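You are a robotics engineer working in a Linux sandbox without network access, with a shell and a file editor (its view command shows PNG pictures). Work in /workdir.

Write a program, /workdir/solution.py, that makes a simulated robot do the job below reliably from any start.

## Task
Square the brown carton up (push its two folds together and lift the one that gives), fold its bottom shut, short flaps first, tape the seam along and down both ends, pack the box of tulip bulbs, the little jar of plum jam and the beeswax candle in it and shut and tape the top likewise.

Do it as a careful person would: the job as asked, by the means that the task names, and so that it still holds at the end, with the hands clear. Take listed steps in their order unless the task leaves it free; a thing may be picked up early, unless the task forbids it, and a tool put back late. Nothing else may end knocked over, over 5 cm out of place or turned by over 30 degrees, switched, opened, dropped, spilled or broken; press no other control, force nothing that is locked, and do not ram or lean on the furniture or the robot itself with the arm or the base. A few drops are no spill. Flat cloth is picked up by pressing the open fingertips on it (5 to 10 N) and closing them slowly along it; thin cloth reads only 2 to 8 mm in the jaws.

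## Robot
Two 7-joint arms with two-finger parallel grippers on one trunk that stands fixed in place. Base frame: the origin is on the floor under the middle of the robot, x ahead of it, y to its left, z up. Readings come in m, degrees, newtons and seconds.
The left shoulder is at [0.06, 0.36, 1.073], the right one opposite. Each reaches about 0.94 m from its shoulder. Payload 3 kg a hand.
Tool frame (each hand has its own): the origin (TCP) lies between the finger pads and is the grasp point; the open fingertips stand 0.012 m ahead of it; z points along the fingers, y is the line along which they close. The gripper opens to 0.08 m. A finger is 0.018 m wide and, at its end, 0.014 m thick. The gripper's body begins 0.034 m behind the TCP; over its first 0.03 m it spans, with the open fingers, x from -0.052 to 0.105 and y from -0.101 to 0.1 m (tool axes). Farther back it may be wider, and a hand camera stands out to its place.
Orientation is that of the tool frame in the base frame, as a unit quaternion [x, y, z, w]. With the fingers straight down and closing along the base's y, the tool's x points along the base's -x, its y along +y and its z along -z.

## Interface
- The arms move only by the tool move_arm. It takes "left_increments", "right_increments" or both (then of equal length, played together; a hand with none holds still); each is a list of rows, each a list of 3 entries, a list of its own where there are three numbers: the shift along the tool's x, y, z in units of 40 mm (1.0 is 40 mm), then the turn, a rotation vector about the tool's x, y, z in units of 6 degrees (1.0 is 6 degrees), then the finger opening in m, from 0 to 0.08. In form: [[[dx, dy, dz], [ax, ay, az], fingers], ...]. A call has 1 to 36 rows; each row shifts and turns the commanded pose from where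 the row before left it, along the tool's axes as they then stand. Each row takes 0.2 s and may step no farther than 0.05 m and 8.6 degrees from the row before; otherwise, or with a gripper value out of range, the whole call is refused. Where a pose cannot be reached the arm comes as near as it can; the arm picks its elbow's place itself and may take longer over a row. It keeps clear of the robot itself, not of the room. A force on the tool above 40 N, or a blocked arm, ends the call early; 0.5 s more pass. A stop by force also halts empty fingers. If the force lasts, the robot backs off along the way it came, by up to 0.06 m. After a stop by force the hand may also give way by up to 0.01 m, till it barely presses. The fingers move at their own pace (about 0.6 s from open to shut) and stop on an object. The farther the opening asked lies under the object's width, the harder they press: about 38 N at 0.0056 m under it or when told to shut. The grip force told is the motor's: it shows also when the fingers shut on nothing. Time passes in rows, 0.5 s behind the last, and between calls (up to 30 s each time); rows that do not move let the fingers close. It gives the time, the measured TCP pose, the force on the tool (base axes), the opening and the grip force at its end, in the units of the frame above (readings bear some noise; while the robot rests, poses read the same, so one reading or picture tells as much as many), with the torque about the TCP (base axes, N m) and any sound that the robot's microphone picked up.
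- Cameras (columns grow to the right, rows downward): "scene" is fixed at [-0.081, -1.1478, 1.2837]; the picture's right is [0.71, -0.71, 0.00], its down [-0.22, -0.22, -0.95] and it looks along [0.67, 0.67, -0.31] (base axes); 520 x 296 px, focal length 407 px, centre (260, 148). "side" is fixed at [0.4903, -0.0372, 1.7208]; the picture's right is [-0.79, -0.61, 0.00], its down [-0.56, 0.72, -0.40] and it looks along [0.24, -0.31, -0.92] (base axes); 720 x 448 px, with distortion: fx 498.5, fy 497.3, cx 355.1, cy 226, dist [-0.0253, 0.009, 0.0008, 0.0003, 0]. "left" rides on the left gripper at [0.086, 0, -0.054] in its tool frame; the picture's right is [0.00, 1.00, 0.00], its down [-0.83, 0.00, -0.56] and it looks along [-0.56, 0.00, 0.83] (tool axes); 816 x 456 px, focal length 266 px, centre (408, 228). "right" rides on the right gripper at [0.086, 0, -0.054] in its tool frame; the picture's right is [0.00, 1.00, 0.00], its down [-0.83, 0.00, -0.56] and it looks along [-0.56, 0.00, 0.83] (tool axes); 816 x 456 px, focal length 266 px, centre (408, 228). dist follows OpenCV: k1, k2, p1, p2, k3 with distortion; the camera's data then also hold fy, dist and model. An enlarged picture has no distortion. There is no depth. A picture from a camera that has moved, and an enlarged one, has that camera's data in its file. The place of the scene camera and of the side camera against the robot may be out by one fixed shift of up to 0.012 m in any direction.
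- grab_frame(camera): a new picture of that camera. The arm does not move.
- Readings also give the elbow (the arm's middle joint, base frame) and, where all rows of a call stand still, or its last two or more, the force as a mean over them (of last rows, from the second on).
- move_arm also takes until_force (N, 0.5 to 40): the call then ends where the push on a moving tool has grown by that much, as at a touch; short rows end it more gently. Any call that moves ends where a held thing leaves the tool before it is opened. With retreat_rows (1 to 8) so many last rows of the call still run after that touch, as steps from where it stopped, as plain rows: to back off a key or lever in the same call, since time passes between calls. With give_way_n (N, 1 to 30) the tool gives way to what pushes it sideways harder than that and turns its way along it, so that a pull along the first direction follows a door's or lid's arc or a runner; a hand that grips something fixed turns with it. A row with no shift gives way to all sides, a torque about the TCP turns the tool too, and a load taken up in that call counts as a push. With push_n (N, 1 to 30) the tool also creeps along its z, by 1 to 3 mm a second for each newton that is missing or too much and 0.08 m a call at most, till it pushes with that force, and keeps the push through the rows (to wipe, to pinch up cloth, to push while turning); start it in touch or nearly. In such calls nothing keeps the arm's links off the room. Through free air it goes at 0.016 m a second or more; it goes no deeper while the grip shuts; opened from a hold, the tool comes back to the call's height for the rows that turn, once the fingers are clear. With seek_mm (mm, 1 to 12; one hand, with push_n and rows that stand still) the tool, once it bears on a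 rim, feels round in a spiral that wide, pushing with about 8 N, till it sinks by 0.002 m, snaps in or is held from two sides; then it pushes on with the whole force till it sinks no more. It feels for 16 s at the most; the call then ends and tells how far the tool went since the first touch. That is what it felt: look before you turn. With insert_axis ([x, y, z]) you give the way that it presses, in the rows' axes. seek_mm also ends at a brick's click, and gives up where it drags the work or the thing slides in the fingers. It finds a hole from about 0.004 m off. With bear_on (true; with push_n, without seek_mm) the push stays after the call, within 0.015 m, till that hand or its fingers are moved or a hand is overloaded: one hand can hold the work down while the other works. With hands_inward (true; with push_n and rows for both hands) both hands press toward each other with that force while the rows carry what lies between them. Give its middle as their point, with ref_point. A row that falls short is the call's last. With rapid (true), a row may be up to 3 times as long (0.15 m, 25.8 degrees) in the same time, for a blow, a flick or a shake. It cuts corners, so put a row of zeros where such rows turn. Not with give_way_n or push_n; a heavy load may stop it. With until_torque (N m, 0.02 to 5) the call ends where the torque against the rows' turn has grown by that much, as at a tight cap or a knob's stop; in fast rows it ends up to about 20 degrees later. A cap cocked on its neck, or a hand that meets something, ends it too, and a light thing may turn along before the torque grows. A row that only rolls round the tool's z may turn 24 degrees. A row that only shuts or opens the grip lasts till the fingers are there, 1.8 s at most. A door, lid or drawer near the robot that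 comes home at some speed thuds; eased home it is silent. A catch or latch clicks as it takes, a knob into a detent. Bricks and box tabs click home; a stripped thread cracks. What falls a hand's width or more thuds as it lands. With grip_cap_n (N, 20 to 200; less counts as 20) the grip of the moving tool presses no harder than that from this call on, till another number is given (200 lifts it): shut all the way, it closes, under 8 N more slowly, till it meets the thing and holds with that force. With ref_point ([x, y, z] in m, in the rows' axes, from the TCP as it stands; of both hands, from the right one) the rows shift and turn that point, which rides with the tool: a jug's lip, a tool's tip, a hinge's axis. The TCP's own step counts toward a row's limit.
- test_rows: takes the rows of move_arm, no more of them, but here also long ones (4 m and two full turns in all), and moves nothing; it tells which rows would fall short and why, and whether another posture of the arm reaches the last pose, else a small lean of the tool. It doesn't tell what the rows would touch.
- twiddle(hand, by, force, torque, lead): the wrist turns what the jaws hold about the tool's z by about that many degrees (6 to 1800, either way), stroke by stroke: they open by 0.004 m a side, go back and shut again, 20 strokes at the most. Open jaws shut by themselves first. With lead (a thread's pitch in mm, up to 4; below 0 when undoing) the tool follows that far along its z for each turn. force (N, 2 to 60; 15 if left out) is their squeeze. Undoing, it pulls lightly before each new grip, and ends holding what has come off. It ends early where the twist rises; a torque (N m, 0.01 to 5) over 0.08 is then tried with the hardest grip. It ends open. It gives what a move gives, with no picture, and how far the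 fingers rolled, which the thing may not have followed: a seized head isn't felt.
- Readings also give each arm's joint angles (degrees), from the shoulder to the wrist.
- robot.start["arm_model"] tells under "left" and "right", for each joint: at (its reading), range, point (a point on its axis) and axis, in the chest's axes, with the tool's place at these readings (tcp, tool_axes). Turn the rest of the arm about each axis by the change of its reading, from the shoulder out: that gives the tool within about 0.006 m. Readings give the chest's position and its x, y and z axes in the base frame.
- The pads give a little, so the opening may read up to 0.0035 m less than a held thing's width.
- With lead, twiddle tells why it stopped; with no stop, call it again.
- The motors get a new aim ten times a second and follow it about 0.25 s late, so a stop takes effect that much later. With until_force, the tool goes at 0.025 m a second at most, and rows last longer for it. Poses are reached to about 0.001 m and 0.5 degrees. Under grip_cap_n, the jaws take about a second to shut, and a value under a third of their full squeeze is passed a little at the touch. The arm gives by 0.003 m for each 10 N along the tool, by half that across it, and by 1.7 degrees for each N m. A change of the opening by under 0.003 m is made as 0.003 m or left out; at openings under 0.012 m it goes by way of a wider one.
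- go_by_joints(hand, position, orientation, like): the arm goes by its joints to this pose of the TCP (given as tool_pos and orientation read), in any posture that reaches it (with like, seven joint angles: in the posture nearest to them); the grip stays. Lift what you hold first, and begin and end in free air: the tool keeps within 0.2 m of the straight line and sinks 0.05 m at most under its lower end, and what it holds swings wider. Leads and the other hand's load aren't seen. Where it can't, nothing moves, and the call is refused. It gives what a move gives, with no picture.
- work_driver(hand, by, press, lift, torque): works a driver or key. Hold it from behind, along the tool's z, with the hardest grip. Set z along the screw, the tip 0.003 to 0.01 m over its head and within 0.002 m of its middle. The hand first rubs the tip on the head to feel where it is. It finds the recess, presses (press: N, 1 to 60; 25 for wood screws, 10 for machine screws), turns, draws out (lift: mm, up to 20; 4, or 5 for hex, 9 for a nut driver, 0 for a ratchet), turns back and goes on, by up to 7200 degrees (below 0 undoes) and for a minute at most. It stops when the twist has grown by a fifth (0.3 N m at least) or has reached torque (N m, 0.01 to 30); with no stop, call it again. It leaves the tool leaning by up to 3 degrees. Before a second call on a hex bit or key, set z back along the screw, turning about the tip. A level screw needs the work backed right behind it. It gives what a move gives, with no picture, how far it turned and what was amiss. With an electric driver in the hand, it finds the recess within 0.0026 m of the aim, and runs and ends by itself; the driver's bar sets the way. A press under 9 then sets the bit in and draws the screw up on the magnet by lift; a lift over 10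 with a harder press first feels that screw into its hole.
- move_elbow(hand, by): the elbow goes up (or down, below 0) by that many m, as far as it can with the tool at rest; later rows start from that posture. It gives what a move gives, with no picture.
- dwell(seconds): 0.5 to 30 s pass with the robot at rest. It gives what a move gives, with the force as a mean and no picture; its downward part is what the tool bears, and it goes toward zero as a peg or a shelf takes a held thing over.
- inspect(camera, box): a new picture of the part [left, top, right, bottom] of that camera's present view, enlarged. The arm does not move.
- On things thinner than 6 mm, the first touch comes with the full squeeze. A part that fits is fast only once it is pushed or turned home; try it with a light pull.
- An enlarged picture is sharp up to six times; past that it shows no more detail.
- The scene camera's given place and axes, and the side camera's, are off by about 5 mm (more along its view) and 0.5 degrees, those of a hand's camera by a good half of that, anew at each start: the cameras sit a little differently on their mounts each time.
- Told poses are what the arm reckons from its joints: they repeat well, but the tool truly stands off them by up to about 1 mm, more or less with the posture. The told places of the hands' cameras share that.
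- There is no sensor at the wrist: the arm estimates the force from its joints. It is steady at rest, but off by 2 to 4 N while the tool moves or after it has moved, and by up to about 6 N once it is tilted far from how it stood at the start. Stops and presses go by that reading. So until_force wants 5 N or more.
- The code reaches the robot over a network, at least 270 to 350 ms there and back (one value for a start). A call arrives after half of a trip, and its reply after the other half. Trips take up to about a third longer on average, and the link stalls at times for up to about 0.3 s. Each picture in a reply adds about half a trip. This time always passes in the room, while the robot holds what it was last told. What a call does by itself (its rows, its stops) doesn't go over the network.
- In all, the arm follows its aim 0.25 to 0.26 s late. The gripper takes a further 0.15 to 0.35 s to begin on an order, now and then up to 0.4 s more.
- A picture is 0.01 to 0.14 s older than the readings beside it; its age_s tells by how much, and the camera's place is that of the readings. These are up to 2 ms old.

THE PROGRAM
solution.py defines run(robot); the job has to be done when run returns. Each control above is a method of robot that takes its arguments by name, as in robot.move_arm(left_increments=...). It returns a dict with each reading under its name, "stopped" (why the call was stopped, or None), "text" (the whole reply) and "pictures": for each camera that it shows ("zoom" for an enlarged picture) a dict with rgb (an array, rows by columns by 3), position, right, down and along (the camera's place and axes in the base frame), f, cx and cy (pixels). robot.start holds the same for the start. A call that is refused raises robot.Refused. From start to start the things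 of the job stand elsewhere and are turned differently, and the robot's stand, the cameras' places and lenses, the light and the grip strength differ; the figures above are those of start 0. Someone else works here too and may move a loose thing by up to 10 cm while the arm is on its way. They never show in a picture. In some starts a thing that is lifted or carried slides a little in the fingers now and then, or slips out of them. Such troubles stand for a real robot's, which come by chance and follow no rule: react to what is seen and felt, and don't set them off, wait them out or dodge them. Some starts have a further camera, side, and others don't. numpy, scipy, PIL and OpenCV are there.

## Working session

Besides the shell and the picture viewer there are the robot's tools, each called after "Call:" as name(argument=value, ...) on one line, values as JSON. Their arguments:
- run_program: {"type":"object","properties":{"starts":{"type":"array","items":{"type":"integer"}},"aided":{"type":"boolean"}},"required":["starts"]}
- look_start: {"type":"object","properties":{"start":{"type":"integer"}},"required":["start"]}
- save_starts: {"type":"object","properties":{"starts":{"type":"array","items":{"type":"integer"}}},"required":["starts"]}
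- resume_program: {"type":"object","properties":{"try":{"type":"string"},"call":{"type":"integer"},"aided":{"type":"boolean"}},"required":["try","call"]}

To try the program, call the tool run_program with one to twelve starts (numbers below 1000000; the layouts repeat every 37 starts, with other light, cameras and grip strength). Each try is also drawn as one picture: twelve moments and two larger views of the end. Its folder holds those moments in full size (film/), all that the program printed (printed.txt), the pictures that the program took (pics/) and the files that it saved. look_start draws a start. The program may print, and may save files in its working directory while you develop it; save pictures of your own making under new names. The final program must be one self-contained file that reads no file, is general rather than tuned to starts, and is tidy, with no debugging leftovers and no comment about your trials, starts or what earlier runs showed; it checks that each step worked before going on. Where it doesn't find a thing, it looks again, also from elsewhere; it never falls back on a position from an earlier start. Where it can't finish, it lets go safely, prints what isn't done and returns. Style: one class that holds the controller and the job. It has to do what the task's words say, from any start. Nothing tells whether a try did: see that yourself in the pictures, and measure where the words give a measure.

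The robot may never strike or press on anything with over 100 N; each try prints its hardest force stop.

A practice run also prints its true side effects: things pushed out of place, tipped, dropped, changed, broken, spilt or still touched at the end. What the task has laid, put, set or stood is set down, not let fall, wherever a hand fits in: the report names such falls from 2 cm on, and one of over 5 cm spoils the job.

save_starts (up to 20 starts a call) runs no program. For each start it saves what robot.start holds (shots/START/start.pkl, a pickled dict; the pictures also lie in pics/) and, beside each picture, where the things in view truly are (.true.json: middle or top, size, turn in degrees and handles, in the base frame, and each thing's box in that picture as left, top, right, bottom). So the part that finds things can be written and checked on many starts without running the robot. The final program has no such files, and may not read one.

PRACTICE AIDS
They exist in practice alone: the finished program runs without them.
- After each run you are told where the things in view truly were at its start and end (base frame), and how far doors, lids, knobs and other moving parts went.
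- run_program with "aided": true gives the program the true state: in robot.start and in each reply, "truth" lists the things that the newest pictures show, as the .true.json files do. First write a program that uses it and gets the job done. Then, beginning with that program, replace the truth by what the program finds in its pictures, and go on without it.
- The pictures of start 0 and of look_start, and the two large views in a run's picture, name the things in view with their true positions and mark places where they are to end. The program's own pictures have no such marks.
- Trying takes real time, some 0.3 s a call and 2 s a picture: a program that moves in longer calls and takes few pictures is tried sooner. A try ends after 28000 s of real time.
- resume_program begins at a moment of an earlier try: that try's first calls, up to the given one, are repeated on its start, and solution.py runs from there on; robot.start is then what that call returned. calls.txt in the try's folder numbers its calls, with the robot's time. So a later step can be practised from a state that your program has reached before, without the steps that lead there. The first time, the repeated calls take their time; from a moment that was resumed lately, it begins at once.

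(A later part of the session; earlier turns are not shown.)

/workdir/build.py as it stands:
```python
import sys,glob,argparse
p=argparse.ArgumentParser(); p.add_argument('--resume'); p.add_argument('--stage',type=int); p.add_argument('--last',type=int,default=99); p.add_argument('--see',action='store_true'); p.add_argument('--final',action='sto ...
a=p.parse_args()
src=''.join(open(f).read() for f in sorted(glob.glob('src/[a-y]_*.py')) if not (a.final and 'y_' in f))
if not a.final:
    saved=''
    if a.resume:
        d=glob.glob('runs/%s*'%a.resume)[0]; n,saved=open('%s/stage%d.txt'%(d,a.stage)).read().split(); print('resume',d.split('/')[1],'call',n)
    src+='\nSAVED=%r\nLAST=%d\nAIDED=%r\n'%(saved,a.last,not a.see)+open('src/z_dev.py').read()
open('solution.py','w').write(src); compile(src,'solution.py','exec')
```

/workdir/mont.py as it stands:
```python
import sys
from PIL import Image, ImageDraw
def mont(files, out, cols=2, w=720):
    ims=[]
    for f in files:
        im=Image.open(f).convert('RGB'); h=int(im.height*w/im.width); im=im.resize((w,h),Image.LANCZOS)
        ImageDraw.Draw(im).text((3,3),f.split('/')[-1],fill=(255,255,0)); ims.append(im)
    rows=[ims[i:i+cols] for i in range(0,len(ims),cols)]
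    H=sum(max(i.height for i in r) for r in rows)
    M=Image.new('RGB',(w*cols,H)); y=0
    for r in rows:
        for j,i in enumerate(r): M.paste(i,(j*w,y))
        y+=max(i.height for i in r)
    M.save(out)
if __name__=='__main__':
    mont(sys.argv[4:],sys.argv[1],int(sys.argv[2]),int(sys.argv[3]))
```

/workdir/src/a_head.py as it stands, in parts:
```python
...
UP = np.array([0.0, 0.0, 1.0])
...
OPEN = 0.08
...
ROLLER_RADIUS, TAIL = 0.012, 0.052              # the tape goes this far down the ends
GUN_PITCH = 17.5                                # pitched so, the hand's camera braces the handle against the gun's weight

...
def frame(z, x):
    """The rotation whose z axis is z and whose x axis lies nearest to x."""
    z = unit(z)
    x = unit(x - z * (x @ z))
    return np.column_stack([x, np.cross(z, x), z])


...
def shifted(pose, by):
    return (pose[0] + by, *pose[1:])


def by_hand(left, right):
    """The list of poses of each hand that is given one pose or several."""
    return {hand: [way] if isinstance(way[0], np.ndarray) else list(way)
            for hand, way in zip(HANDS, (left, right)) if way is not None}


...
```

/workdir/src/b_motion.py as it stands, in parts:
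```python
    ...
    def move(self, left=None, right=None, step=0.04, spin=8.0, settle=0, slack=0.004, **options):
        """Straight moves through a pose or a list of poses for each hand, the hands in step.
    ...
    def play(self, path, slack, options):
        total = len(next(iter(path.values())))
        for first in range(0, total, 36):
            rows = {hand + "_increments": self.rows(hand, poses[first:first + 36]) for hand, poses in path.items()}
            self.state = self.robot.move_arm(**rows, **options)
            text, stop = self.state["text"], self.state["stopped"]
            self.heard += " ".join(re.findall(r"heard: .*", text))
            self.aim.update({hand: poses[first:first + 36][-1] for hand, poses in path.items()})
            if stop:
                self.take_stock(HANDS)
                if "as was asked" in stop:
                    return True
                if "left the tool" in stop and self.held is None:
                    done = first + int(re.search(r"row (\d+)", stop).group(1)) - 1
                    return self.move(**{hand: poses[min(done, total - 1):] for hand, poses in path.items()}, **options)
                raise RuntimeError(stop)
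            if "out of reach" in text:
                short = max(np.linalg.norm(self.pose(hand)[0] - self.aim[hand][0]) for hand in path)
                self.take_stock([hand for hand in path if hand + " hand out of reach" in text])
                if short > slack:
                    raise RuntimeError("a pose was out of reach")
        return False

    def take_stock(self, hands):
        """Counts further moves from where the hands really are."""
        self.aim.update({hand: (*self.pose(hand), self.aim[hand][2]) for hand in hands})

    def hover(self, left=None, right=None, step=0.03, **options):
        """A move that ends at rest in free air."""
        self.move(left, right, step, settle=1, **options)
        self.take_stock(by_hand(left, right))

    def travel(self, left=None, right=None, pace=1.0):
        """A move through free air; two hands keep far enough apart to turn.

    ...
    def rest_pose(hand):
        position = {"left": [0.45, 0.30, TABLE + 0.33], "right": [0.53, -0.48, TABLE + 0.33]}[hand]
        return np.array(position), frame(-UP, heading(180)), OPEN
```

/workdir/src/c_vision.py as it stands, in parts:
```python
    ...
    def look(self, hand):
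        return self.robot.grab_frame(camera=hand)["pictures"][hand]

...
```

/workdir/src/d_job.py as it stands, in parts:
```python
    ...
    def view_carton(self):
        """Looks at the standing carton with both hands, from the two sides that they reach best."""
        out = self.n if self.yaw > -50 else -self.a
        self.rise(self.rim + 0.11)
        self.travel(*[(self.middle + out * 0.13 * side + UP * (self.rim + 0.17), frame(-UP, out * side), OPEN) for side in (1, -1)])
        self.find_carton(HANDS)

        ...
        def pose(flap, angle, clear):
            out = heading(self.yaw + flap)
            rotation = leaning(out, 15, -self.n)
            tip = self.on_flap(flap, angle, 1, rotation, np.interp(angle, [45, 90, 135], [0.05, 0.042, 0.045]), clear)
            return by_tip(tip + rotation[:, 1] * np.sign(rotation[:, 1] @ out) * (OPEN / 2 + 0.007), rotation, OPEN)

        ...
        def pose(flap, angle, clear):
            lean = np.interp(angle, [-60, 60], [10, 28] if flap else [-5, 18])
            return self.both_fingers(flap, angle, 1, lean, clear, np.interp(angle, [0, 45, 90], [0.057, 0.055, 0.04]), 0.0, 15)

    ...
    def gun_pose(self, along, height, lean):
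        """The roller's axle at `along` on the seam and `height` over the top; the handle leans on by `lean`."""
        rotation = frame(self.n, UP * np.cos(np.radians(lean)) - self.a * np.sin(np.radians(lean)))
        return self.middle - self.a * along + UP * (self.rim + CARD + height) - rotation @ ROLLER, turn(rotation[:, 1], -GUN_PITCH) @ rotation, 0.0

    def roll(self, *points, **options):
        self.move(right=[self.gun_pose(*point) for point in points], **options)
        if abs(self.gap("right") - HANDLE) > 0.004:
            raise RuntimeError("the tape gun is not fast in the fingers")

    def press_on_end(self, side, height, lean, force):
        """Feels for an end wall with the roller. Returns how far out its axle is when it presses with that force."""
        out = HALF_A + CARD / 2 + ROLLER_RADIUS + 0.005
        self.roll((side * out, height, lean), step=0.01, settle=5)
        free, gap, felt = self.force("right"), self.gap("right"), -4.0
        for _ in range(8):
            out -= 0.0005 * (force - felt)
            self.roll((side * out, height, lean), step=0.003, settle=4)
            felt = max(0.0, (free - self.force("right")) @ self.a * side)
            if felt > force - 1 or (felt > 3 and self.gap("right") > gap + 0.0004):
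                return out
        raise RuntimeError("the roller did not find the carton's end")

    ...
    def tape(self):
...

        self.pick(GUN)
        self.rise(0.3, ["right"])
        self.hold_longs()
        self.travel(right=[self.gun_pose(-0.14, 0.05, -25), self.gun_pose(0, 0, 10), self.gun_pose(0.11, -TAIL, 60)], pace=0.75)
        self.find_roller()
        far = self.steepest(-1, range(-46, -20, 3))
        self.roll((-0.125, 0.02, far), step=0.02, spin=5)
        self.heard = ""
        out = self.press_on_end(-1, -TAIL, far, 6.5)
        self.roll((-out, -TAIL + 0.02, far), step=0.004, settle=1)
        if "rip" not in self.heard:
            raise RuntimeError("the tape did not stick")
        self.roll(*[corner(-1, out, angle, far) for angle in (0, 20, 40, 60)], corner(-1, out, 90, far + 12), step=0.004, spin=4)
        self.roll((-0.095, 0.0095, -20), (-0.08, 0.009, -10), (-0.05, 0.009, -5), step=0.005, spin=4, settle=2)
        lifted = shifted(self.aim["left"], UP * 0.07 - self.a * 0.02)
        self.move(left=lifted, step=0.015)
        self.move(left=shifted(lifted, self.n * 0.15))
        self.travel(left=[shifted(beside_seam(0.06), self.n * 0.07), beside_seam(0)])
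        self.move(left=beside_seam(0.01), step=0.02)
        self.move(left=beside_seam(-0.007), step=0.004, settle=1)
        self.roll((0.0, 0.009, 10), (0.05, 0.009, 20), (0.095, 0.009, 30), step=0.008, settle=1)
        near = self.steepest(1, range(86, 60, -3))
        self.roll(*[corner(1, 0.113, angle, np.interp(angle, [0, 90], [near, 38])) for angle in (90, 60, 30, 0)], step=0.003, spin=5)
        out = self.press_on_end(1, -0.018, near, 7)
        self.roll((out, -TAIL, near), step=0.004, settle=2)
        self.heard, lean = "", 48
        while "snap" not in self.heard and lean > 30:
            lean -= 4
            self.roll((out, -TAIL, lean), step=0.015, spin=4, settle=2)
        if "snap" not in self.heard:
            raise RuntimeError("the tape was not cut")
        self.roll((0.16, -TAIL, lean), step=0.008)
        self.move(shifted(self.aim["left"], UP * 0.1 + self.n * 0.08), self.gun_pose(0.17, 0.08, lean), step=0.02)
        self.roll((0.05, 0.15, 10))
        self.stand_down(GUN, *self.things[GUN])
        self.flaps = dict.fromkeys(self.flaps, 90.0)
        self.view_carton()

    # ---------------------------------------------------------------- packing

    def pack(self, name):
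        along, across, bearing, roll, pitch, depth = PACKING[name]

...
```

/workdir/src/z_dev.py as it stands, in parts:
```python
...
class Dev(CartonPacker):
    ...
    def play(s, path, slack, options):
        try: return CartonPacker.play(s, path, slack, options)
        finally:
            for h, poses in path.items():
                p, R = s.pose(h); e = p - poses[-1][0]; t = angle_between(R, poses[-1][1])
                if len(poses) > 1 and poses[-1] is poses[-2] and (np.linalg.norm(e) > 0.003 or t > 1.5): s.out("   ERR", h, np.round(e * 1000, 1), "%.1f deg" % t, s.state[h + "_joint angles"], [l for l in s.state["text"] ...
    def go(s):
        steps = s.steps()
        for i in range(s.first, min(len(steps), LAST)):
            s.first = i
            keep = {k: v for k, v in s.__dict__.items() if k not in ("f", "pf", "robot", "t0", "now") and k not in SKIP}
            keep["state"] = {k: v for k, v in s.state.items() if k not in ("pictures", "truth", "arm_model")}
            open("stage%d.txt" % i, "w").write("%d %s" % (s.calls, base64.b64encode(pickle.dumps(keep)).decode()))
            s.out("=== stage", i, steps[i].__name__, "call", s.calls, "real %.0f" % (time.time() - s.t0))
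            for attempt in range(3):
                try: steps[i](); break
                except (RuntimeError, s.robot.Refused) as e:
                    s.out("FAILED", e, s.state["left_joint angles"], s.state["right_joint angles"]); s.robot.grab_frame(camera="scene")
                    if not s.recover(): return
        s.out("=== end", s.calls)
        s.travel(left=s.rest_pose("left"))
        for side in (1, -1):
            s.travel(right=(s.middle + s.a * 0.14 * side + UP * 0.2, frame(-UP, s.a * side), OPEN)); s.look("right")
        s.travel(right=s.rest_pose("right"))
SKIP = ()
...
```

```bash
cd /workdir && ./lg - 's/ >> .*//;s/h(.*t9/ t9/;s/\["[lr].*//' 170 | sed -n '17,80p'; d=$(ls -d runs/* | tail -1); python3 mont.py tmp/m.png 2 700 $(ls $d/pics/*.png | tail -2)
```

```text
   ERR left [ 0.1 -1.1  6.6] 0.4 deg [28.3, 28.7, 19.4, 101.1, -21.6, 42.3, 39.8] 
#136 t292 travel>swing |R p(843 -232 1134) F(2 0 -4) g22.0 HELD(-28 18 10) t91 G22 T(0.28 0.09 0.01)
   ERR right [-1.8 -1.7  3.2] 0.4 deg [-9.2, 41.9, 8.9, 66.7, 72.0, 74.9, 100.6] 
#137 t-1 find_roller>look
#138 t-1 steepest>in_reach
#139 t-1 steepest>in_reach
#140 t-1 steepest>in_reach
#141 t295 tape>roll |R p(861 -236 1068) F(4 0 -4) g22.0 HELD(-28 17 10) t91 G23 T(0.50 -0.13 -0.00)
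#142 t298 press_on_end>roll |R p(856 -234 998) F(3 -0 -3) g22.0 HELD(-28 17 10) t91 G22 T(0.50 -0.05 -0.06)
#143 t300 press_on_end>roll |R p(853 -233 998) F(5 -1 -4) g22.0 HELD(-28 18 10) t91 G22 T(0.36 0.06 -0.37)
#144 t302 press_on_end>roll |R p(852 -233 998) F(7 -1 -3) g22.1 HELD(-28 18 10) t91 G22 T(0.28 0.23 -0.54)
#145 t304 press_on_end>roll |R p(850 -233 998) F(8 -2 -3) g22.2 HELD(-28 18 10) t91 G22 T(0.30 0.20 -0.62)
#146 t306 press_on_end>roll |R p(850 -233 998) F(8 -2 -3) g22.2 HELD(-28 18 10) t91 G22 T(0.30 0.19 -0.62)
#147 t308 press_on_end>roll |R p(849 -233 999) F(8 -2 -4) g22.2 HELD(-28 18 10) t91 G22 T(0.20 0.24 -0.65)
#148 t310 press_on_end>roll |R p(849 -233 999) F(8 -2 -4) g22.2 HELD(-28 18 10) t91 G21 T(0.20 0.24 -0.65)
#149 t311 press_on_end>roll |R p(849 -233 999) F(9 -1 -4) g22.3 HELD(-28 18 10) t91 G22 T(0.16 0.23 -0.71)
#150 t313 tape>roll |R p(848 -232 1018) F(6 -2 -4) g22.4 TXT heard: rip HELD(-28 18 10) t90 G22 T(-0.05 0.10 -0.59)
#151 t318 tape>roll |R p(816 -219 1085) F(2 1 -2) g22.0 TXT heard: rip, rip HELD(-29 17 10) t91 G22 T(0.27 0.06 0.27)
#152 t325 tape>roll |R p(708 -182 1118) F(3 -1 0) g22.0 TXT heard: rip, rip HELD(-28 17 10) t90 G22 T(0.49 0.21 0.19)
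#153 t326 tape |L p(534 -121 1017) F(-1 -2 0) g41.0 HELD(-28 17 10) t90 G22 T(0.32 0.32 0.24)
#154 t328 tape |L p(583 20 1016) F(-1 -1 1) g41.0 HELD(-28 17 10) t90 G22 T(0.33 0.37 0.26)
#155 t332 travel>swing |L p(662 -23 1015) F(-2 -1 0) g80.0 HELD(-28 17 10) t90 G22 T(0.42 0.10 0.34)
#156 t334 tape |L p(637 -89 965) F(-4 -0 2) g80.0 HELD(-28 17 10) t90 G22 T(0.39 0.13 0.35)
#157 t336 tape |L p(637 -89 954) F(-5 -0 13) g80.0 HELD(-28 17 10) t90 G22 T(0.39 0.14 0.29)
   ERR left [-0.2 -0.1  5.6] 0.2 deg [0.3, 44.3, 41.1, 88.2, 5.3, 48.8, -82.1] 
#158 t343 tape>roll |R p(472 -99 1116) F(1 -0 -1) g22.0 TXT heard: rip, rip, rip, rip HELD(-29 17 10) t90 G22 T(0.17 0.26 0.03)
   ERR right [-1.   0.7  2.8] 0.4 deg [0.3, -27.6, 23.2, 153.5, 116.6, 48.3, 22.8] 
#159 t-1 steepest>in_reach
#160 t352 tape>roll |R p(388 -69 1062) F(2 -0 -3) g22.0 HELD(-28 17 9) t90 G22 T(0.14 0.37 0.37)
#161 t358 tape>roll |R p(349 -55 988) F(2 -2 -2) g22.0 HELD(-28 17 9) t90 G22 T(0.12 0.35 0.39)
#162 t360 press_on_end>roll |R p(342 -53 970) F(2 -0 -3) g22.0 HELD(-28 17 10) t90 G23 T(-0.08 0.22 0.43)
   ERR right [-1.7  1.6  3.2] 0.4 deg [89.0, -18.5, -53.2, 173.1, 163.5, 67.5, -95.0] 
#163 t362 press_on_end>roll |R p(348 -55 970) F(1 -1 -3) g22.0 HELD(-28 17 10) t90 G22 T(-0.06 0.30 0.38)
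   ERR right [-1.6  1.5  3.2] 0.4 deg [88.6, -18.0, -53.6, 172.7, 162.5, 67.3, -94.3] 
#164 t365 press_on_end>roll |R p(349 -56 970) F(-2 0 -3) g22.0 HELD(-28 17 10) t90 G22 T(-0.07 0.29 0.57)
   ERR right [-2.7  1.7  3.5] 0.5 deg [88.2, -18.1, -53.7, 172.5, 161.9, 67.0, -93.8] 
#165 t366 press_on_end>roll |R p(350 -55 970) F(-3 0 -2) g22.0 TXT heard: rip HELD(-28 17 9) t90 G23 T(-0.03 0.21 0.59)
   ERR right [-3.3  2.3  3.5] 0.6 deg [88.2, -18.1, -53.7, 172.4, 162.0, 66.9, -93.8] 
#166 t368 press_on_end>roll |R p(351 -56 970) F(-4 2 -3) g22.0 HELD(-28 17 9) t90 G22 T(-0.06 0.21 0.58)
   ERR right [-3.8  1.8  3.6] 0.6 deg [88.0, -18.1, -53.7, 172.3, 161.6, 66.8, -93.6] 
#167 t371 tape>roll |R p(352 -56 936) F(-3 2 -2) g22.0 TXT heard: rip, rip HELD(-28 18 10) t90 G22 T(0.01 0.22 0.46)
   ERR right [-2.6  2.4  2.9] 0.6 deg [110.5, -6.2, -73.4, 171.8, 163.7, 77.6, -88.5] 
#168 t375 tape>roll |R p(422 -82 1037) F(2 -1 -2) g22.8 HELD(-28 15 10) t90 G22 T(0.24 0.18 0.33)
   ERR right [-1.2  0.6  3. ] 0.3 deg [94.1, -44.3, -67.4, 154.6, 152.8, 21.0, -64.4] 
#169 t376 tape>roll |R p(432 -85 1043) F(1 -0 -3) g22.8 HELD(-28 15 11) t91 G22 T(0.14 0.14 0.36)
#170 t377 tape>roll |R p(443 -89 1048) F(2 -0 -3) g22.7 HELD(-28 16 10) t91 G22 T(0.29 0.30 0.35)
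#171 t379 tape>roll |R p(454 -92 1053) F(0 0 -3) g22.6 HELD(-28 15 10) t91 G22 T(0.16 0.10 0.47)
#172 t380 tape>roll |R p(464 -96 1057) F(-1 1 -1) g22.6 HELD(-28 16 10) t91 G22 T(0.21 0.19 0.43)
   ERR right [-1.5  1.2  2.5] 0.6 deg [100.3, -51.1, -72.1, 144.9, 143.3, 7.3, -44.5] 
FAILED the tape was not cut [0.4, 44.4, 41.0, 88.0, 5.3, 48.7, -82.0] [100.3, -51.1, -72.1, 144.9, 143.3, 7.3, -44.5]
#173 t-1 
```

View /workdir/tmp/m.png

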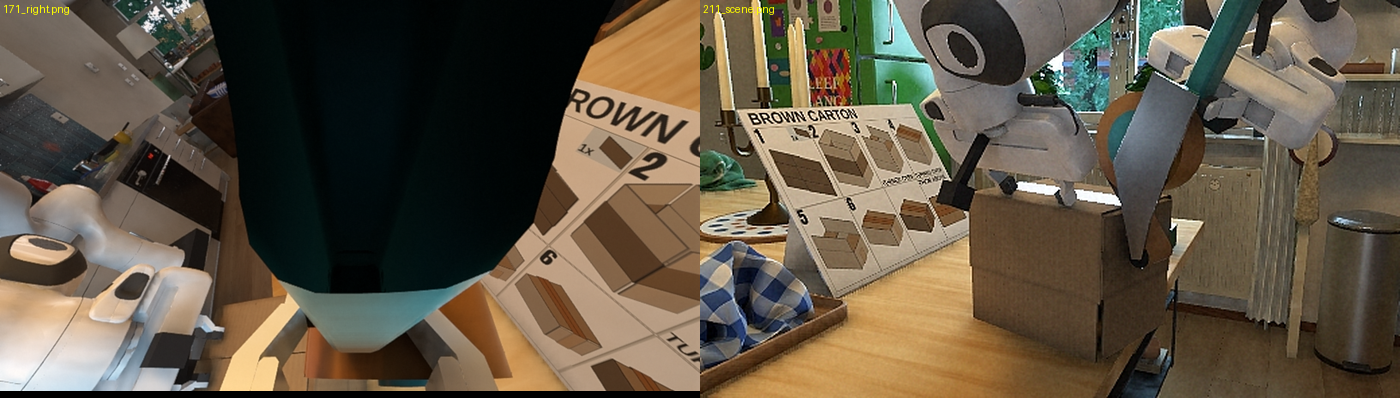

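```bash
cd /workdir && python3 - <<'E'
s=open('src/d_job.py').read()
s=s.replace('''        self.heard = ""
        out = self.press_on_end(-1, -TAIL, far, 6.5)
        self.roll((-out, -TAIL + 0.02, far), step=0.004, settle=1)
        if "rip" not in self.heard:
            raise RuntimeError("the tape did not stick")
        self.roll(*[corner''','''        out = self.press_on_end(-1, -TAIL, far, 6.5)
        self.roll(*[corner''')
s=s.replace('''        self.heard, lean = "", 48
        while "snap" not in self.heard and lean > 30:
            lean -= 4
            self.roll((out, -TAIL, lean), step=0.015, spin=4, settle=2)
        if "snap" not in self.heard:
            raise RuntimeError("the tape was not cut")
        self.roll((0.16, -TAIL, lean), step=0.008)
        self.move(shifted(self.aim["left"], UP * 0.1 + self.n * 0.08), self.gun_pose(0.17, 0.08, lean), step=0.02)
''','''        self.roll((out + 0.001, -TAIL, 60), (out + 0.002, -TAIL, CUTTING_LEAN), step=0.015, spin=4, settle=2)
        self.roll((0.16, -TAIL, CUTTING_LEAN), step=0.008)
        self.move(shifted(self.aim["left"], UP * 0.1 + self.n * 0.08), self.gun_pose(0.17, 0.08, CUTTING_LEAN), step=0.02)
''')
s=s.replace('''        self.roll((side * out, height, lean), step=0.01, settle=5)
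        free,''','''        self.hover(right=self.gun_pose(side * out, height, lean), step=0.01)
        self.roll((side * out, height, lean), settle=4)
        free,''')
s=s.replace('''        self.flaps = dict.fromkeys(self.flaps, 90.0)
        self.view_carton()
''','''        self.flaps = dict.fromkeys(self.flaps, 90.0)
        self.view_carton()
        self.travel(left=self.rest_pose("left"))
        for side in (1, -1):
            self.travel(right=(self.middle + self.a * 0.14 * side + UP * (self.rim + 0.1), frame(-UP, self.a * side), OPEN))
            self.look("right")
''')
open('src/d_job.py','w').write(s)
s=open('src/a_head.py').read()
s=s.replace('''        self.heard = ""
''','').replace('''GUN_PITCH = 17.5 ''','''CUTTING_LEAN = 38                               # at this lean the blade meets the tape on the near end
GUN_PITCH = 17.5 ''')
open('src/a_head.py','w').write(s)
s=open('src/b_motion.py').read()
s=s.replace('''            self.heard += " ".join(re.findall(r"heard: .*", text))
''','')
s=s.replace('''        self.aim.update({hand: (*self.pose(hand), self.aim[hand][2]) for hand in hands})

    def hover(self, left=None, right=None, step=0.03, **options):
        """A move that ends at rest in free air."""
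        self.move(left, right, step, settle=1, **options)
        self.take_stock(by_hand(left, right))
''','''        self.aim.update({hand: (*self.pose(hand), self.aim[hand][2]) for hand in hands})

    def hover(self, left=None, right=None, step=0.03, **options):
        """A move that ends at rest in free air, where the aim is set right; a load bends the wrist, though."""
        self.move(left, right, step, settle=1, **options)
        for hand in by_hand(left, right):
            position, rotation = self.pose(hand)
            self.aim[hand] = position, self.aim[hand][1] if hand == "right" and self.held else rotation, self.aim[hand][2]
''')
open('src/b_motion.py','w').write(s)
s=open('src/z_dev.py').read()
s=s.replace('''        s.travel(left=s.rest_pose("left"))
        for side in (1, -1):
            s.travel(right=(s.middle + s.a * 0.14 * side + UP * 0.2, frame(-UP, s.a * side), OPEN)); s.look("right")
''','')
s=s.replace('''if len(poses) > 1 and poses[-1] is poses[-2] and (np.linalg.norm(e) > 0.003 or t > 1.5): s.out("   ERR", h, np.round(e * 1000, 1), "%.1f deg" % t, s.state[h + "_joint angles"], [l for l in s.state["text"].split("\\n") if "joints allow" in l])''','''if len(poses) > 1 and poses[-1] is poses[-2]: s.out("   err", h, np.round(e * 1000, 1), "%.2f deg" % t, s.state[h + "_joint angles"])''')
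open('src/z_dev.py','w').write(s)
E
python3 build.py
```

```text
(no output)
```

Call:
run_program(starts=[0,2,3,4,5,26], aided=true)

```text
start 0: the program ran to its end; ended at 949 s after 420 calls; force stops 0; side effects: none; picture: runs/076_start0/film.png
truly, at the start (base frame, m): brown carton middle [0.69, -0.28, 0.772], turned -90.0 degrees; box of tulip bulbs middle [0.597, -0.059, 0.791], turned 96.0 degrees; brown carton inside top [0.648, -0.28, 0.843], turned -90.0 degrees; little jar of plum jam middle [0.69, -0.595, 0.804], turned -90.0 degrees; beeswax candle middle [0.73, -0.1, 0.797], turned -90.0 degrees; brown carton back bottom flap middle [0.607, -0.42, 0.781], turned to 0.0 degrees (shut 90.0, open 0.0); brown carton right bottom flap middle [0.611, -0.45, 0.774], turned to -0.0 degrees (shut 90.0, open 0.0); brown carton left bottom flap middle [0.611, -0.25, 0.778], turned to 0.0 degrees (shut 90.0, open 0.0); brown carton front bottom flap middle [0.607, -0.28, 0.772], turned to 0.0 degrees (shut 90.0, open 0.0); brown carton left wall middle [0.69, -0.25, 0.778], turned to 2.0 degrees (shut 90.0, open 0.0); brown carton back wall middle [0.69, -0.42, 0.781], turned to 178.0 degrees (shut 90.0, open 0.0); brown carton right wall middle [0.69, -0.45, 0.774], turned to 2.0 degrees (shut 90.0, open 0.0)
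truly, at the end (base frame, m): brown carton middle [0.609, -0.212, 0.82], turned 163.0 degrees; box of tulip bulbs middle [0.673, -0.153, 0.798], turned -78.0 degrees; brown carton inside top [0.63, -0.143, 0.778], turned 163.0 degrees; little jar of plum jam middle [0.582, -0.097, 0.811], turned 78.0 degrees; beeswax candle middle [0.575, -0.159, 0.804], turned 159.0 degrees; brown carton front top flap middle [0.619, -0.178, 0.868], turned to 90.2 degrees (shut 90.0, open 0.0); brown carton left top flap middle [0.69, -0.163, 0.864], turned to 89.8 degrees (shut 90.0, open 0.0); light swift arm middle [0.602, -0.525, 0.679], turned -90.0 degrees; brown carton right top flap middle [0.564, -0.122, 0.864], turned to 89.8 degrees (shut 90.0, open 0.0)
truly, parts that move: brown carton back bottom flap turns from 90 (shut) to 0 (open) degrees: 0 at the start, -4.9 to 90.3 on the way, 90 at the end; brown carton right bottom flap turns from 90 (shut) to 0 (open) degrees: -0 at the start, -0 to 131 on the way, 89.7 at the end; brown carton left bottom flap turns from 90 (shut) to 0 (open) degrees: 0 at the start, 0 to 132.1 on the way, 89.7 at the end; brown carton front bottom flap turns from 90 (shut) to 0 (open) degrees: 0 at the start, -0.3 to 90.4 on the way, 90 at the end; brown carton left wall turns from 90 (shut) to 0 (open) degrees: 2 at the start, 2 to 135 on the way, 87.5 at the end; brown carton back wall turns from 90 (shut) to 0 (open) degrees: 178 at the start, 45 to 178 on the way, 92.5 at the end; brown carton right wall turns from 90 (shut) to 0 (open) degrees: 2 at the start, 2 to 135 on the way, 87.5 at the end; brown carton back top flap turns from 90 (shut) to 0 (open) degrees: 0 at the start, -110.9 to 90.3 on the way, 90.2 at the end

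start 2: the program ran to its end; ended at 741 s after 322 calls; force stops 0; side effects: pc carton back top is still touched; pc carton front top is still touched; pc gun is still touched; picture: runs/076_start2/film.png
truly, at the start (base frame, m): brown carton middle [0.647, -0.246, 0.772], turned -82.0 degrees; box of tulip bulbs middle [0.613, -0.058, 0.791], turned -90.0 degrees; brown carton inside top [0.605, -0.252, 0.843], turned -82.0 degrees; little jar of plum jam middle [0.656, -0.539, 0.804], turned -124.0 degrees; beeswax candle middle [0.707, -0.074, 0.797], turned -84.0 degrees; brown carton back bottom flap middle [0.583, -0.396, 0.781], turned to 0.0 degrees (shut 90.0, open 0.0); brown carton back wall middle [0.666, -0.385, 0.781], turned to 178.0 degrees (shut 90.0, open 0.0); brown carton front bottom flap middle [0.564, -0.258, 0.772], turned to 0.0 degrees (shut 90.0, open 0.0); brown carton left bottom flap middle [0.563, -0.228, 0.778], turned to 0.0 degrees (shut 90.0, open 0.0); brown carton back top flap middle [0.749, -0.373, 0.781], turned to 0.0 degrees (shut 90.0, open 0.0); brown carton left wall middle [0.643, -0.216, 0.778], turned to 2.0 degrees (shut 90.0, open 0.0); brown carton front top flap middle [0.73, -0.234, 0.772], turned to 0.0 degrees (shut 90.0, open 0.0); brown carton left top flap middle [0.722, -0.205, 0.778], turned to 0.0 degrees (shut 90.0, open 0.0)
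truly, at the end (base frame, m): brown carton middle [0.638, -0.202, 0.82], turned 173.0 degrees; box of tulip bulbs middle [0.691, -0.132, 0.798], turned 112.0 degrees; brown carton inside top [0.647, -0.13, 0.778], turned 173.0 degrees; little jar of plum jam middle [0.591, -0.091, 0.811], turned 59.0 degrees; beeswax candle middle [0.596, -0.154, 0.804], turned -44.0 degrees; brown carton right top flap middle [0.579, -0.12, 0.864], turned to 89.7 degrees (shut 90.0, open 0.0); teal tape gun middle [0.91, -0.445, 1.057], turned -43.0 degrees; brown carton right wall middle [0.543, -0.117, 0.82], turned to 87.4 degrees (shut 90.0, open 0.0); brown carton back top flap middle [0.646, -0.094, 0.868], turned to 90.0 degrees (shut 90.0, open 0.0); brown carton front top flap middle [0.642, -0.166, 0.868], turned to 89.7 degrees (shut 90.0, open 0.0); brown carton back wall middle [0.65, -0.058, 0.82], turned to 92.6 degrees (shut 90.0, open 0.0); brown carton back bottom flap middle [0.646, -0.094, 0.772], turned to 90.0 degrees (shut 90.0, open 0.0); brown carton left top flap middle [0.71, -0.14, 0.864], turned to 89.7 degrees (shut 90.0, open 0.0); brown carton front bottom flap middle [0.642, -0.166, 0.772], turned to 90.0 degrees (shut 90.0, open 0.0); brown carton left bottom flap middle [0.71, -0.14, 0.775], turned to 89.7 degrees (shut 90.0, open 0.0); brown carton left wall middle [0.745, -0.143, 0.82], turned to 87.4 degrees (shut 90.0, open 0.0)
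truly, parts that move: brown carton back bottom flap turns from 90 (shut) to 0 (open) degrees: 0 at the start, -3.7 to 90.3 on the way, 90 at the end; brown carton back wall turns from 90 (shut) to 0 (open) degrees: 178 at the start, 45 to 178 on the way, 92.6 at the end; brown carton front bottom flap turns from 90 (shut) to 0 (open) degrees: 0 at the start, -0.4 to 90.5 on the way, 90 at the end; brown carton left bottom flap turns from 90 (shut) to 0 (open) degrees: 0 at the start, 0 to 131 on the way, 89.7 at the end; brown carton back top flap turns from 90 (shut) to 0 (open) degrees: 0 at the start, -110.4 to 90.3 on the way, 90 at the end; brown carton left wall turns from 90 (shut) to 0 (open) degrees: 2 at the start, 2 to 135 on the way, 87.4 at the end; brown carton front top flap turns from 90 (shut) to 0 (open) degrees: 0 at the start, -112.8 to 90.4 on the way, 89.7 at the end; brown carton left top flap turns from 90 (shut) to 0 (open) degrees: 0 at the start, -116.6 to 101.7 on the way, 89.7 at the end

start 3: the program ran to its end; ended at 822 s after 367 calls; force stops 0; side effects: pc gun is still touched; picture: runs/076_start3/film.png
truly, at the start (base frame, m): brown carton middle [0.711, -0.308, 0.772], turned -47.0 degrees; box of tulip bulbs middle [0.587, 0.0, 0.791], turned -97.0 degrees; brown carton inside top [0.681, -0.337, 0.843], turned -47.0 degrees; little jar of plum jam middle [0.675, -0.534, 0.804], turned -92.0 degrees; beeswax candle middle [0.702, -0.065, 0.797], turned -111.0 degrees; brown carton left bottom flap middle [0.632, -0.341, 0.778], turned to 0.0 degrees (shut 90.0, open 0.0); brown carton front bottom flap middle [0.65, -0.366, 0.772], turned to 0.0 degrees (shut 90.0, open 0.0); brown carton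 left top flap middle [0.749, -0.231, 0.778], turned to 0.0 degrees (shut 90.0, open 0.0); brown carton left wall middle [0.69, -0.286, 0.778], turned to 2.0 degrees (shut 90.0, open 0.0); brown carton front top flap middle [0.772, -0.25, 0.772], turned to 0.0 degrees (shut 90.0, open 0.0); brown carton back bottom flap middle [0.747, -0.467, 0.781], turned to 0.0 degrees (shut 90.0, open 0.0); teal tape gun middle [0.731, -0.666, 0.799], turned 6.0 degrees; brown carton back wall middle [0.807, -0.41, 0.781], turned to 178.0 degrees (shut 90.0, open 0.0); checked napkin middle [0.969, 0.066, 0.807], its own corners [[1.05, -0.029, 0.783], [0.895, 0.105, 0.775], [1.008, 0.147, 0.775], [1.03, 0.123, 0.775]], 23% lying open
truly, at the end (base frame, m): brown carton middle [0.608, -0.215, 0.82], turned 162.0 degrees; box of tulip bulbs middle [0.673, -0.157, 0.798], turned 101.0 degrees; brown carton inside top [0.631, -0.147, 0.778], turned 162.0 degrees; little jar of plum jam middle [0.583, -0.096, 0.811], turned 138.0 degrees; beeswax candle middle [0.576, -0.162, 0.804], turned 126.0 degrees; teal tape gun middle [0.901, -0.401, 1.137], turned -44.0 degrees; brown carton back top flap middle [0.636, -0.111, 0.868], turned to 90.2 degrees (shut 90.0, open 0.0); brown carton back wall middle [0.647, -0.077, 0.82], turned to 92.7 degrees (shut 90.0, open 0.0); brown carton right top flap middle [0.566, -0.124, 0.864], turned to 89.9 degrees (shut 90.0, open 0.0); brown carton left top flap middle [0.69, -0.168, 0.864], turned to 89.9 degrees (shut 90.0, open 0.0); brown carton front top flap middle [0.62, -0.181, 0.868], turned to 90.2 degrees (shut 90.0, open 0.0); brown carton back bottom flap middle [0.636, -0.111, 0.772], turned to 90.0 degrees (shut 90.0, open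 0.0); brown carton left wall middle [0.725, -0.178, 0.82], turned to 87.3 degrees (shut 90.0, open 0.0); brown carton right wall middle [0.531, -0.114, 0.82], turned to 87.3 degrees (shut 90.0, open 0.0); brown carton left bottom flap middle [0.69, -0.168, 0.775], turned to 89.7 degrees (shut 90.0, open 0.0); brown carton front bottom flap middle [0.62, -0.181, 0.772], turned to 90.0 degrees (shut 90.0, open 0.0)
truly, parts that move: brown carton left bottom flap turns from 90 (shut) to 0 (open) degrees: 0 at the start, 0 to 132.2 on the way, 89.7 at the end; brown carton front bottom flap turns from 90 (shut) to 0 (open) degrees: 0 at the start, -0.1 to 90.4 on the way, 90 at the end; brown carton left top flap turns from 90 (shut) to 0 (open) degrees: 0 at the start, -109.4 to 101.1 on the way, 89.9 at the end; brown carton left wall turns from 90 (shut) to 0 (open) degrees: 2 at the start, 2 to 135 on the way, 87.3 at the end; brown carton front top flap turns from 90 (shut) to 0 (open) degrees: 0 at the start, -112.8 to 90.4 on the way, 90.2 at the end; brown carton back bottom flap turns from 90 (shut) to 0 (open) degrees: 0 at the start, -4.8 to 90.3 on the way, 90 at the end; brown carton back wall turns from 90 (shut) to 0 (open) degrees: 178 at the start, 45 to 178 on the way, 92.7 at the end; brown carton back top flap turns from 90 (shut) to 0 (open) degrees: 0 at the start, -111.5 to 90.3 on the way, 90.2 at the end

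start 4: the program ran to its end; ended at 50 s after 29 calls; force stops 0; side effects: none; picture: runs/076_start4/film.png
truly, at the start (base frame, m): brown carton middle [0.643, -0.214, 0.772], turned -83.0 degrees; box of tulip bulbs middle [0.653, -0.019, 0.791], turned -38.0 degrees; brown carton inside top [0.602, -0.219, 0.843], turned -83.0 degrees; little jar of plum jam middle [0.696, -0.525, 0.804], turned -80.0 degrees; beeswax candle middle [0.76, -0.063, 0.797], turned -85.0 degrees; brown carton back bottom flap middle [0.577, -0.363, 0.781], turned to 0.0 degrees (shut 90.0, open 0.0); brown carton right bottom flap middle [0.584, -0.392, 0.774], turned to -0.0 degrees (shut 90.0, open 0.0); brown carton back wall middle [0.66, -0.353, 0.781], turned to 178.0 degrees (shut 90.0, open 0.0); brown carton front bottom flap middle [0.56, -0.224, 0.772], turned to 0.0 degrees (shut 90.0, open 0.0); brown carton left bottom flap middle [0.56, -0.194, 0.778], turned to 0.0 degrees (shut 90.0, open 0.0); brown carton back top flap middle [0.743, -0.343, 0.781], turned to 0.0 degrees (shut 90.0, open 0.0); brown carton left wall middle [0.64, -0.184, 0.778], turned to 2.0 degrees (shut 90.0, open 0.0); light swift arm middle [0.602, -0.475, 0.679], turned -90.0 degrees; brown carton front top flap middle [0.727, -0.204, 0.772], turned to 0.0 degrees (shut 90.0, open 0.0); arm rest board middle [0.635, -0.475, 0.66], turned 180.0 degrees; brown carton left top flap middle [0.719, -0.175, 0.778], turned to 0.0 degrees (shut 90.0, open 0.0)
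truly, at the end (base frame, m): brown carton middle [0.643, -0.214, 0.772], turned -83.0 degrees; box of tulip bulbs middle [0.703, 0.049, 0.796], turned -43.0 degrees; brown carton inside top [0.602, -0.219, 0.843], turned -83.0 degrees; little jar of plum jam middle [0.696, -0.525, 0.804], turned -80.0 degrees; beeswax candle middle [0.76, -0.063, 0.797], turned -85.0 degrees; brown carton left top flap middle [0.719, -0.175, 0.778], turned to 0.0 degrees (shut 90.0, open 0.0); brown carton left wall middle [0.64, -0.184, 0.778], turned to 2.0 degrees (shut 90.0, open 0.0); checked napkin middle [0.969, 0.066, 0.807], its own corners [[1.05, -0.029, 0.783], [0.895, 0.105, 0.775], [1.008, 0.147, 0.775], [1.03, 0.123, 0.775]], 23% lying open; brown carton front top flap middle [0.727, -0.204, 0.772], turned to 0.0 degrees (shut 90.0, open 0.0); brown carton left bottom flap middle [0.56, -0.194, 0.778], turned to 0.0 degrees (shut 90.0, open 0.0); linen tray middle [0.99, 0.065, 0.781], turned -90.0 degrees; brown carton front bottom flap middle [0.56, -0.224, 0.772], turned to 0.0 degrees (shut 90.0, open 0.0); brown carton back top flap middle [0.743, -0.343, 0.781], turned to 0.0 degrees (shut 90.0, open 0.0); brown carton back wall middle [0.66, -0.353, 0.781], turned to 178.0 degrees (shut 90.0, open 0.0)
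truly, parts that move: brown carton back bottom flap turns from 90 (shut) to 0 (open) degrees: 0 at the start, 0 to 0 on the way, 0 at the end; brown carton right bottom flap turns from 90 (shut) to 0 (open) degrees: -0 at the start, -0 to -0 on the way, -0 at the end; brown carton back wall turns from 90 (shut) to 0 (open) degrees: 178 at the start, 178 to 178 on the way, 178 at the end; brown carton front bottom flap turns from 90 (shut) to 0 (open) degrees: 0 at the start, 0 to 0 on the way, 0 at the end; brown carton left bottom flap turns from 90 (shut) to 0 (open) degrees: 0 at the start, 0 to 0 on the way, 0 at the end; brown carton back top flap turns from 90 (shut) to 0 (open) degrees: 0 at the start, 0 to 0 on the way, 0 at the end; brown carton left wall turns from 90 (shut) to 0 (open) degrees: 2 at the start, 2 to 2 on the way, 2 at the end; brown carton front top flap turns from 90 (shut) to 0 (open) degrees: 0 at the start, 0 to 0 on the way, 0 at the end

start 5: the program ran to its end; ended at 323 s after 151 calls; force stops 0; side effects: pc carton back bottom is still touched; pc carton front bottom is still touched; pc gun is still touched; picture: runs/076_start5/film.png
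truly, at the start (base frame, m): brown carton middle [0.691, -0.281, 0.772], turned -98.0 degrees; box of tulip bulbs middle [0.613, -0.105, 0.791], turned -45.0 degrees; brown carton inside top [0.649, -0.275, 0.843], turned -98.0 degrees; little jar of plum jam middle [0.685, -0.587, 0.804], turned -74.0 degrees; beeswax candle middle [0.753, -0.065, 0.797], turned -94.0 degrees; brown carton back bottom flap middle [0.589, -0.408, 0.781], turned to 0.0 degrees (shut 90.0, open 0.0); brown carton front bottom flap middle [0.608, -0.269, 0.772], turned to 0.0 degrees (shut 90.0, open 0.0); brown carton left bottom flap middle [0.616, -0.24, 0.778], turned to 0.0 degrees (shut 90.0, open 0.0); brown carton back wall middle [0.672, -0.419, 0.781], turned to 178.0 degrees (shut 90.0, open 0.0); brown carton left wall middle [0.695, -0.251, 0.778], turned to 2.0 degrees (shut 90.0, open 0.0); brown carton left top flap middle [0.774, -0.262, 0.778], turned to 0.0 degrees (shut 90.0, open 0.0); brown carton front top flap middle [0.774, -0.292, 0.772], turned to 0.0 degrees (shut 90.0, open 0.0); brown carton back top flap middle [0.755, -0.431, 0.781], turned to 0.0 degrees (shut 90.0, open 0.0); checked napkin middle [0.969, 0.016, 0.807], its own corners [[1.05, -0.079, 0.783], [0.895, 0.055, 0.775], [1.008, 0.097, 0.775], [1.03, 0.073, 0.775]], 23% lying open
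truly, at the end (base frame, m): brown carton middle [0.591, -0.22, 0.889], turned -18.0 degrees; box of tulip bulbs middle [0.808, -0.58, 0.791], turned -135.0 degrees; brown carton inside top [0.613, -0.152, 0.931], turned -18.0 degrees; little jar of plum jam middle [0.685, -0.587, 0.804], turned -74.0 degrees; beeswax candle middle [0.6, -0.599, 0.797], turned 120.0 degrees; brown carton left bottom flap middle [0.553, -0.134, 0.933], turned to 90.0 degrees (shut 90.0, open 0.0); teal tape gun middle [0.734, -0.193, 1.089], turned -54.0 degrees; brown carton left wall middle [0.519, -0.121, 0.889], turned to 87.3 degrees (shut 90.0, open 0.0); brown carton front bottom flap middle [0.602, -0.186, 0.937], turned to 90.3 degrees (shut 90.0, open 0.0); brown carton back bottom flap middle [0.63, -0.119, 0.937], turned to 90.3 degrees (shut 90.0, open 0.0); brown carton back wall middle [0.641, -0.086, 0.889], turned to 92.7 degrees (shut 90.0, open 0.0); brown carton right bottom flap middle [0.679, -0.172, 0.933], turned to 90.0 degrees (shut 90.0, open 0.0); brown carton left top flap middle [0.519, -0.121, 0.809], turned to 0.0 degrees (shut 90.0, open 0.0); brown carton front top flap middle [0.591, -0.219, 0.805], turned to 1.6 degrees (shut 90.0, open 0.0); brown carton back top flap middle [0.641, -0.086, 0.805], turned to 0.1 degrees (shut 90.0, open 0.0); brown carton right wall middle [0.713, -0.184, 0.889], turned to 87.3 degrees (shut 90.0, open 0.0)
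truly, parts that move: brown carton back bottom flap turns from 90 (shut) to 0 (open) degrees: 0 at the start, -4 to 90.3 on the way, 90.3 at the end; brown carton front bottom flap turns from 90 (shut) to 0 (open) degrees: 0 at the start, 0 to 90.4 on the way, 90.3 at the end; brown carton left bottom flap turns from 90 (shut) to 0 (open) degrees: 0 at the start, 0 to 129.1 on the way, 90 at the end; brown carton back wall turns from 90 (shut) to 0 (open) degrees: 178 at the start, 45 to 178 on the way, 92.7 at the end; brown carton left wall turns from 90 (shut) to 0 (open) degrees: 2 at the start, 2 to 135 on the way, 87.3 at the end; brown carton left top flap turns from 90 (shut) to 0 (open) degrees: 0 at the start, 0 to 0 on the way, 0 at the end; brown carton front top flap turns from 90 (shut) to 0 (open) degrees: 0 at the start, 0 to 5.1 on the way, 1.6 at the end; brown carton back top flap turns from 90 (shut) to 0 (open) degrees: 0 at the start, -2.9 to 0.4 on the way, 0.1 at the end

start 26: the program ran to its end; ended at 749 s after 332 calls; force stops 0; side effects: pc carton back top is still touched; pc carton front top is still touched; pc gun is still touched; picture: runs/076_start26/film.png
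truly, at the start (base frame, m): brown carton middle [0.64, -0.315, 0.772], turned -2.0 degrees; box of tulip bulbs middle [0.632, -0.01, 0.791], turned 91.0 degrees; brown carton inside top [0.638, -0.357, 0.843], turned -2.0 degrees; little jar of plum jam middle [0.68, -0.536, 0.804], turned -79.0 degrees; beeswax candle middle [0.73, -0.073, 0.797], turned -80.0 degrees; brown carton left bottom flap middle [0.606, -0.394, 0.778], turned to 0.0 degrees (shut 90.0, open 0.0); brown carton front bottom flap middle [0.636, -0.399, 0.772], turned to 0.0 degrees (shut 90.0, open 0.0); brown carton left wall middle [0.609, -0.314, 0.778], turned to 2.0 degrees (shut 90.0, open 0.0); brown carton left top flap middle [0.613, -0.234, 0.778], turned to 0.0 degrees (shut 90.0, open 0.0); brown carton front top flap middle [0.643, -0.232, 0.772], turned to 0.0 degrees (shut 90.0, open 0.0); brown carton back bottom flap middle [0.776, -0.405, 0.781], turned to 0.0 degrees (shut 90.0, open 0.0); brown carton back wall middle [0.779, -0.321, 0.781], turned to 178.0 degrees (shut 90.0, open 0.0); teal tape gun middle [0.744, -0.679, 0.799], turned 6.0 degrees
truly, at the end (base frame, m): brown carton middle [0.622, -0.216, 0.82], turned 177.0 degrees; box of tulip bulbs middle [0.671, -0.142, 0.798], turned 116.0 degrees; brown carton inside top [0.626, -0.144, 0.778], turned 177.0 degrees; little jar of plum jam middle [0.567, -0.108, 0.811], turned 92.0 degrees; beeswax candle middle [0.58, -0.172, 0.804], turned -100.0 degrees; brown carton right top flap middle [0.558, -0.139, 0.864], turned to 89.7 degrees (shut 90.0, open 0.0); teal tape gun middle [0.891, -0.286, 1.035], turned -95.0 degrees; brown carton right wall middle [0.522, -0.138, 0.82], turned to 88.2 degrees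 (shut 90.0, open 0.0); brown carton back top flap middle [0.624, -0.108, 0.868], turned to 90.0 degrees (shut 90.0, open 0.0); brown carton front top flap middle [0.624, -0.18, 0.868], turned to 90.0 degrees (shut 90.0, open 0.0); brown carton back wall middle [0.626, -0.072, 0.82], turned to 91.8 degrees (shut 90.0, open 0.0); brown carton back bottom flap middle [0.624, -0.108, 0.772], turned to 90.0 degrees (shut 90.0, open 0.0); brown carton left top flap middle [0.69, -0.149, 0.864], turned to 89.7 degrees (shut 90.0, open 0.0); brown carton front bottom flap middle [0.624, -0.18, 0.772], turned to 90.0 degrees (shut 90.0, open 0.0); brown carton left bottom flap middle [0.69, -0.149, 0.775], turned to 89.7 degrees (shut 90.0, open 0.0); brown carton left wall middle [0.725, -0.15, 0.82], turned to 88.2 degrees (shut 90.0, open 0.0)
truly, parts that move: brown carton left bottom flap turns from 90 (shut) to 0 (open) degrees: 0 at the start, 0 to 132.2 on the way, 89.7 at the end; brown carton front bottom flap turns from 90 (shut) to 0 (open) degrees: 0 at the start, -0.2 to 90.5 on the way, 90 at the end; brown carton left wall turns from 90 (shut) to 0 (open) degrees: 2 at the start, 2 to 135 on the way, 88.2 at the end; brown carton left top flap turns from 90 (shut) to 0 (open) degrees: 0 at the start, -110.6 to 102.1 on the way, 89.7 at the end; brown carton front top flap turns from 90 (shut) to 0 (open) degrees: 0 at the start, -113.8 to 90.4 on the way, 90 at the end; brown carton back bottom flap turns from 90 (shut) to 0 (open) degrees: 0 at the start, -4 to 90.3 on the way, 90 at the end; brown carton back wall turns from 90 (shut) to 0 (open) degrees: 178 at the start, 45 to 178 on the way, 91.8 at the end; brown carton back top flap turns from 90 (shut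) to 0 (open) degrees: 0 at the start, -111.1 to 90.3 on the way, 90 at the end
```

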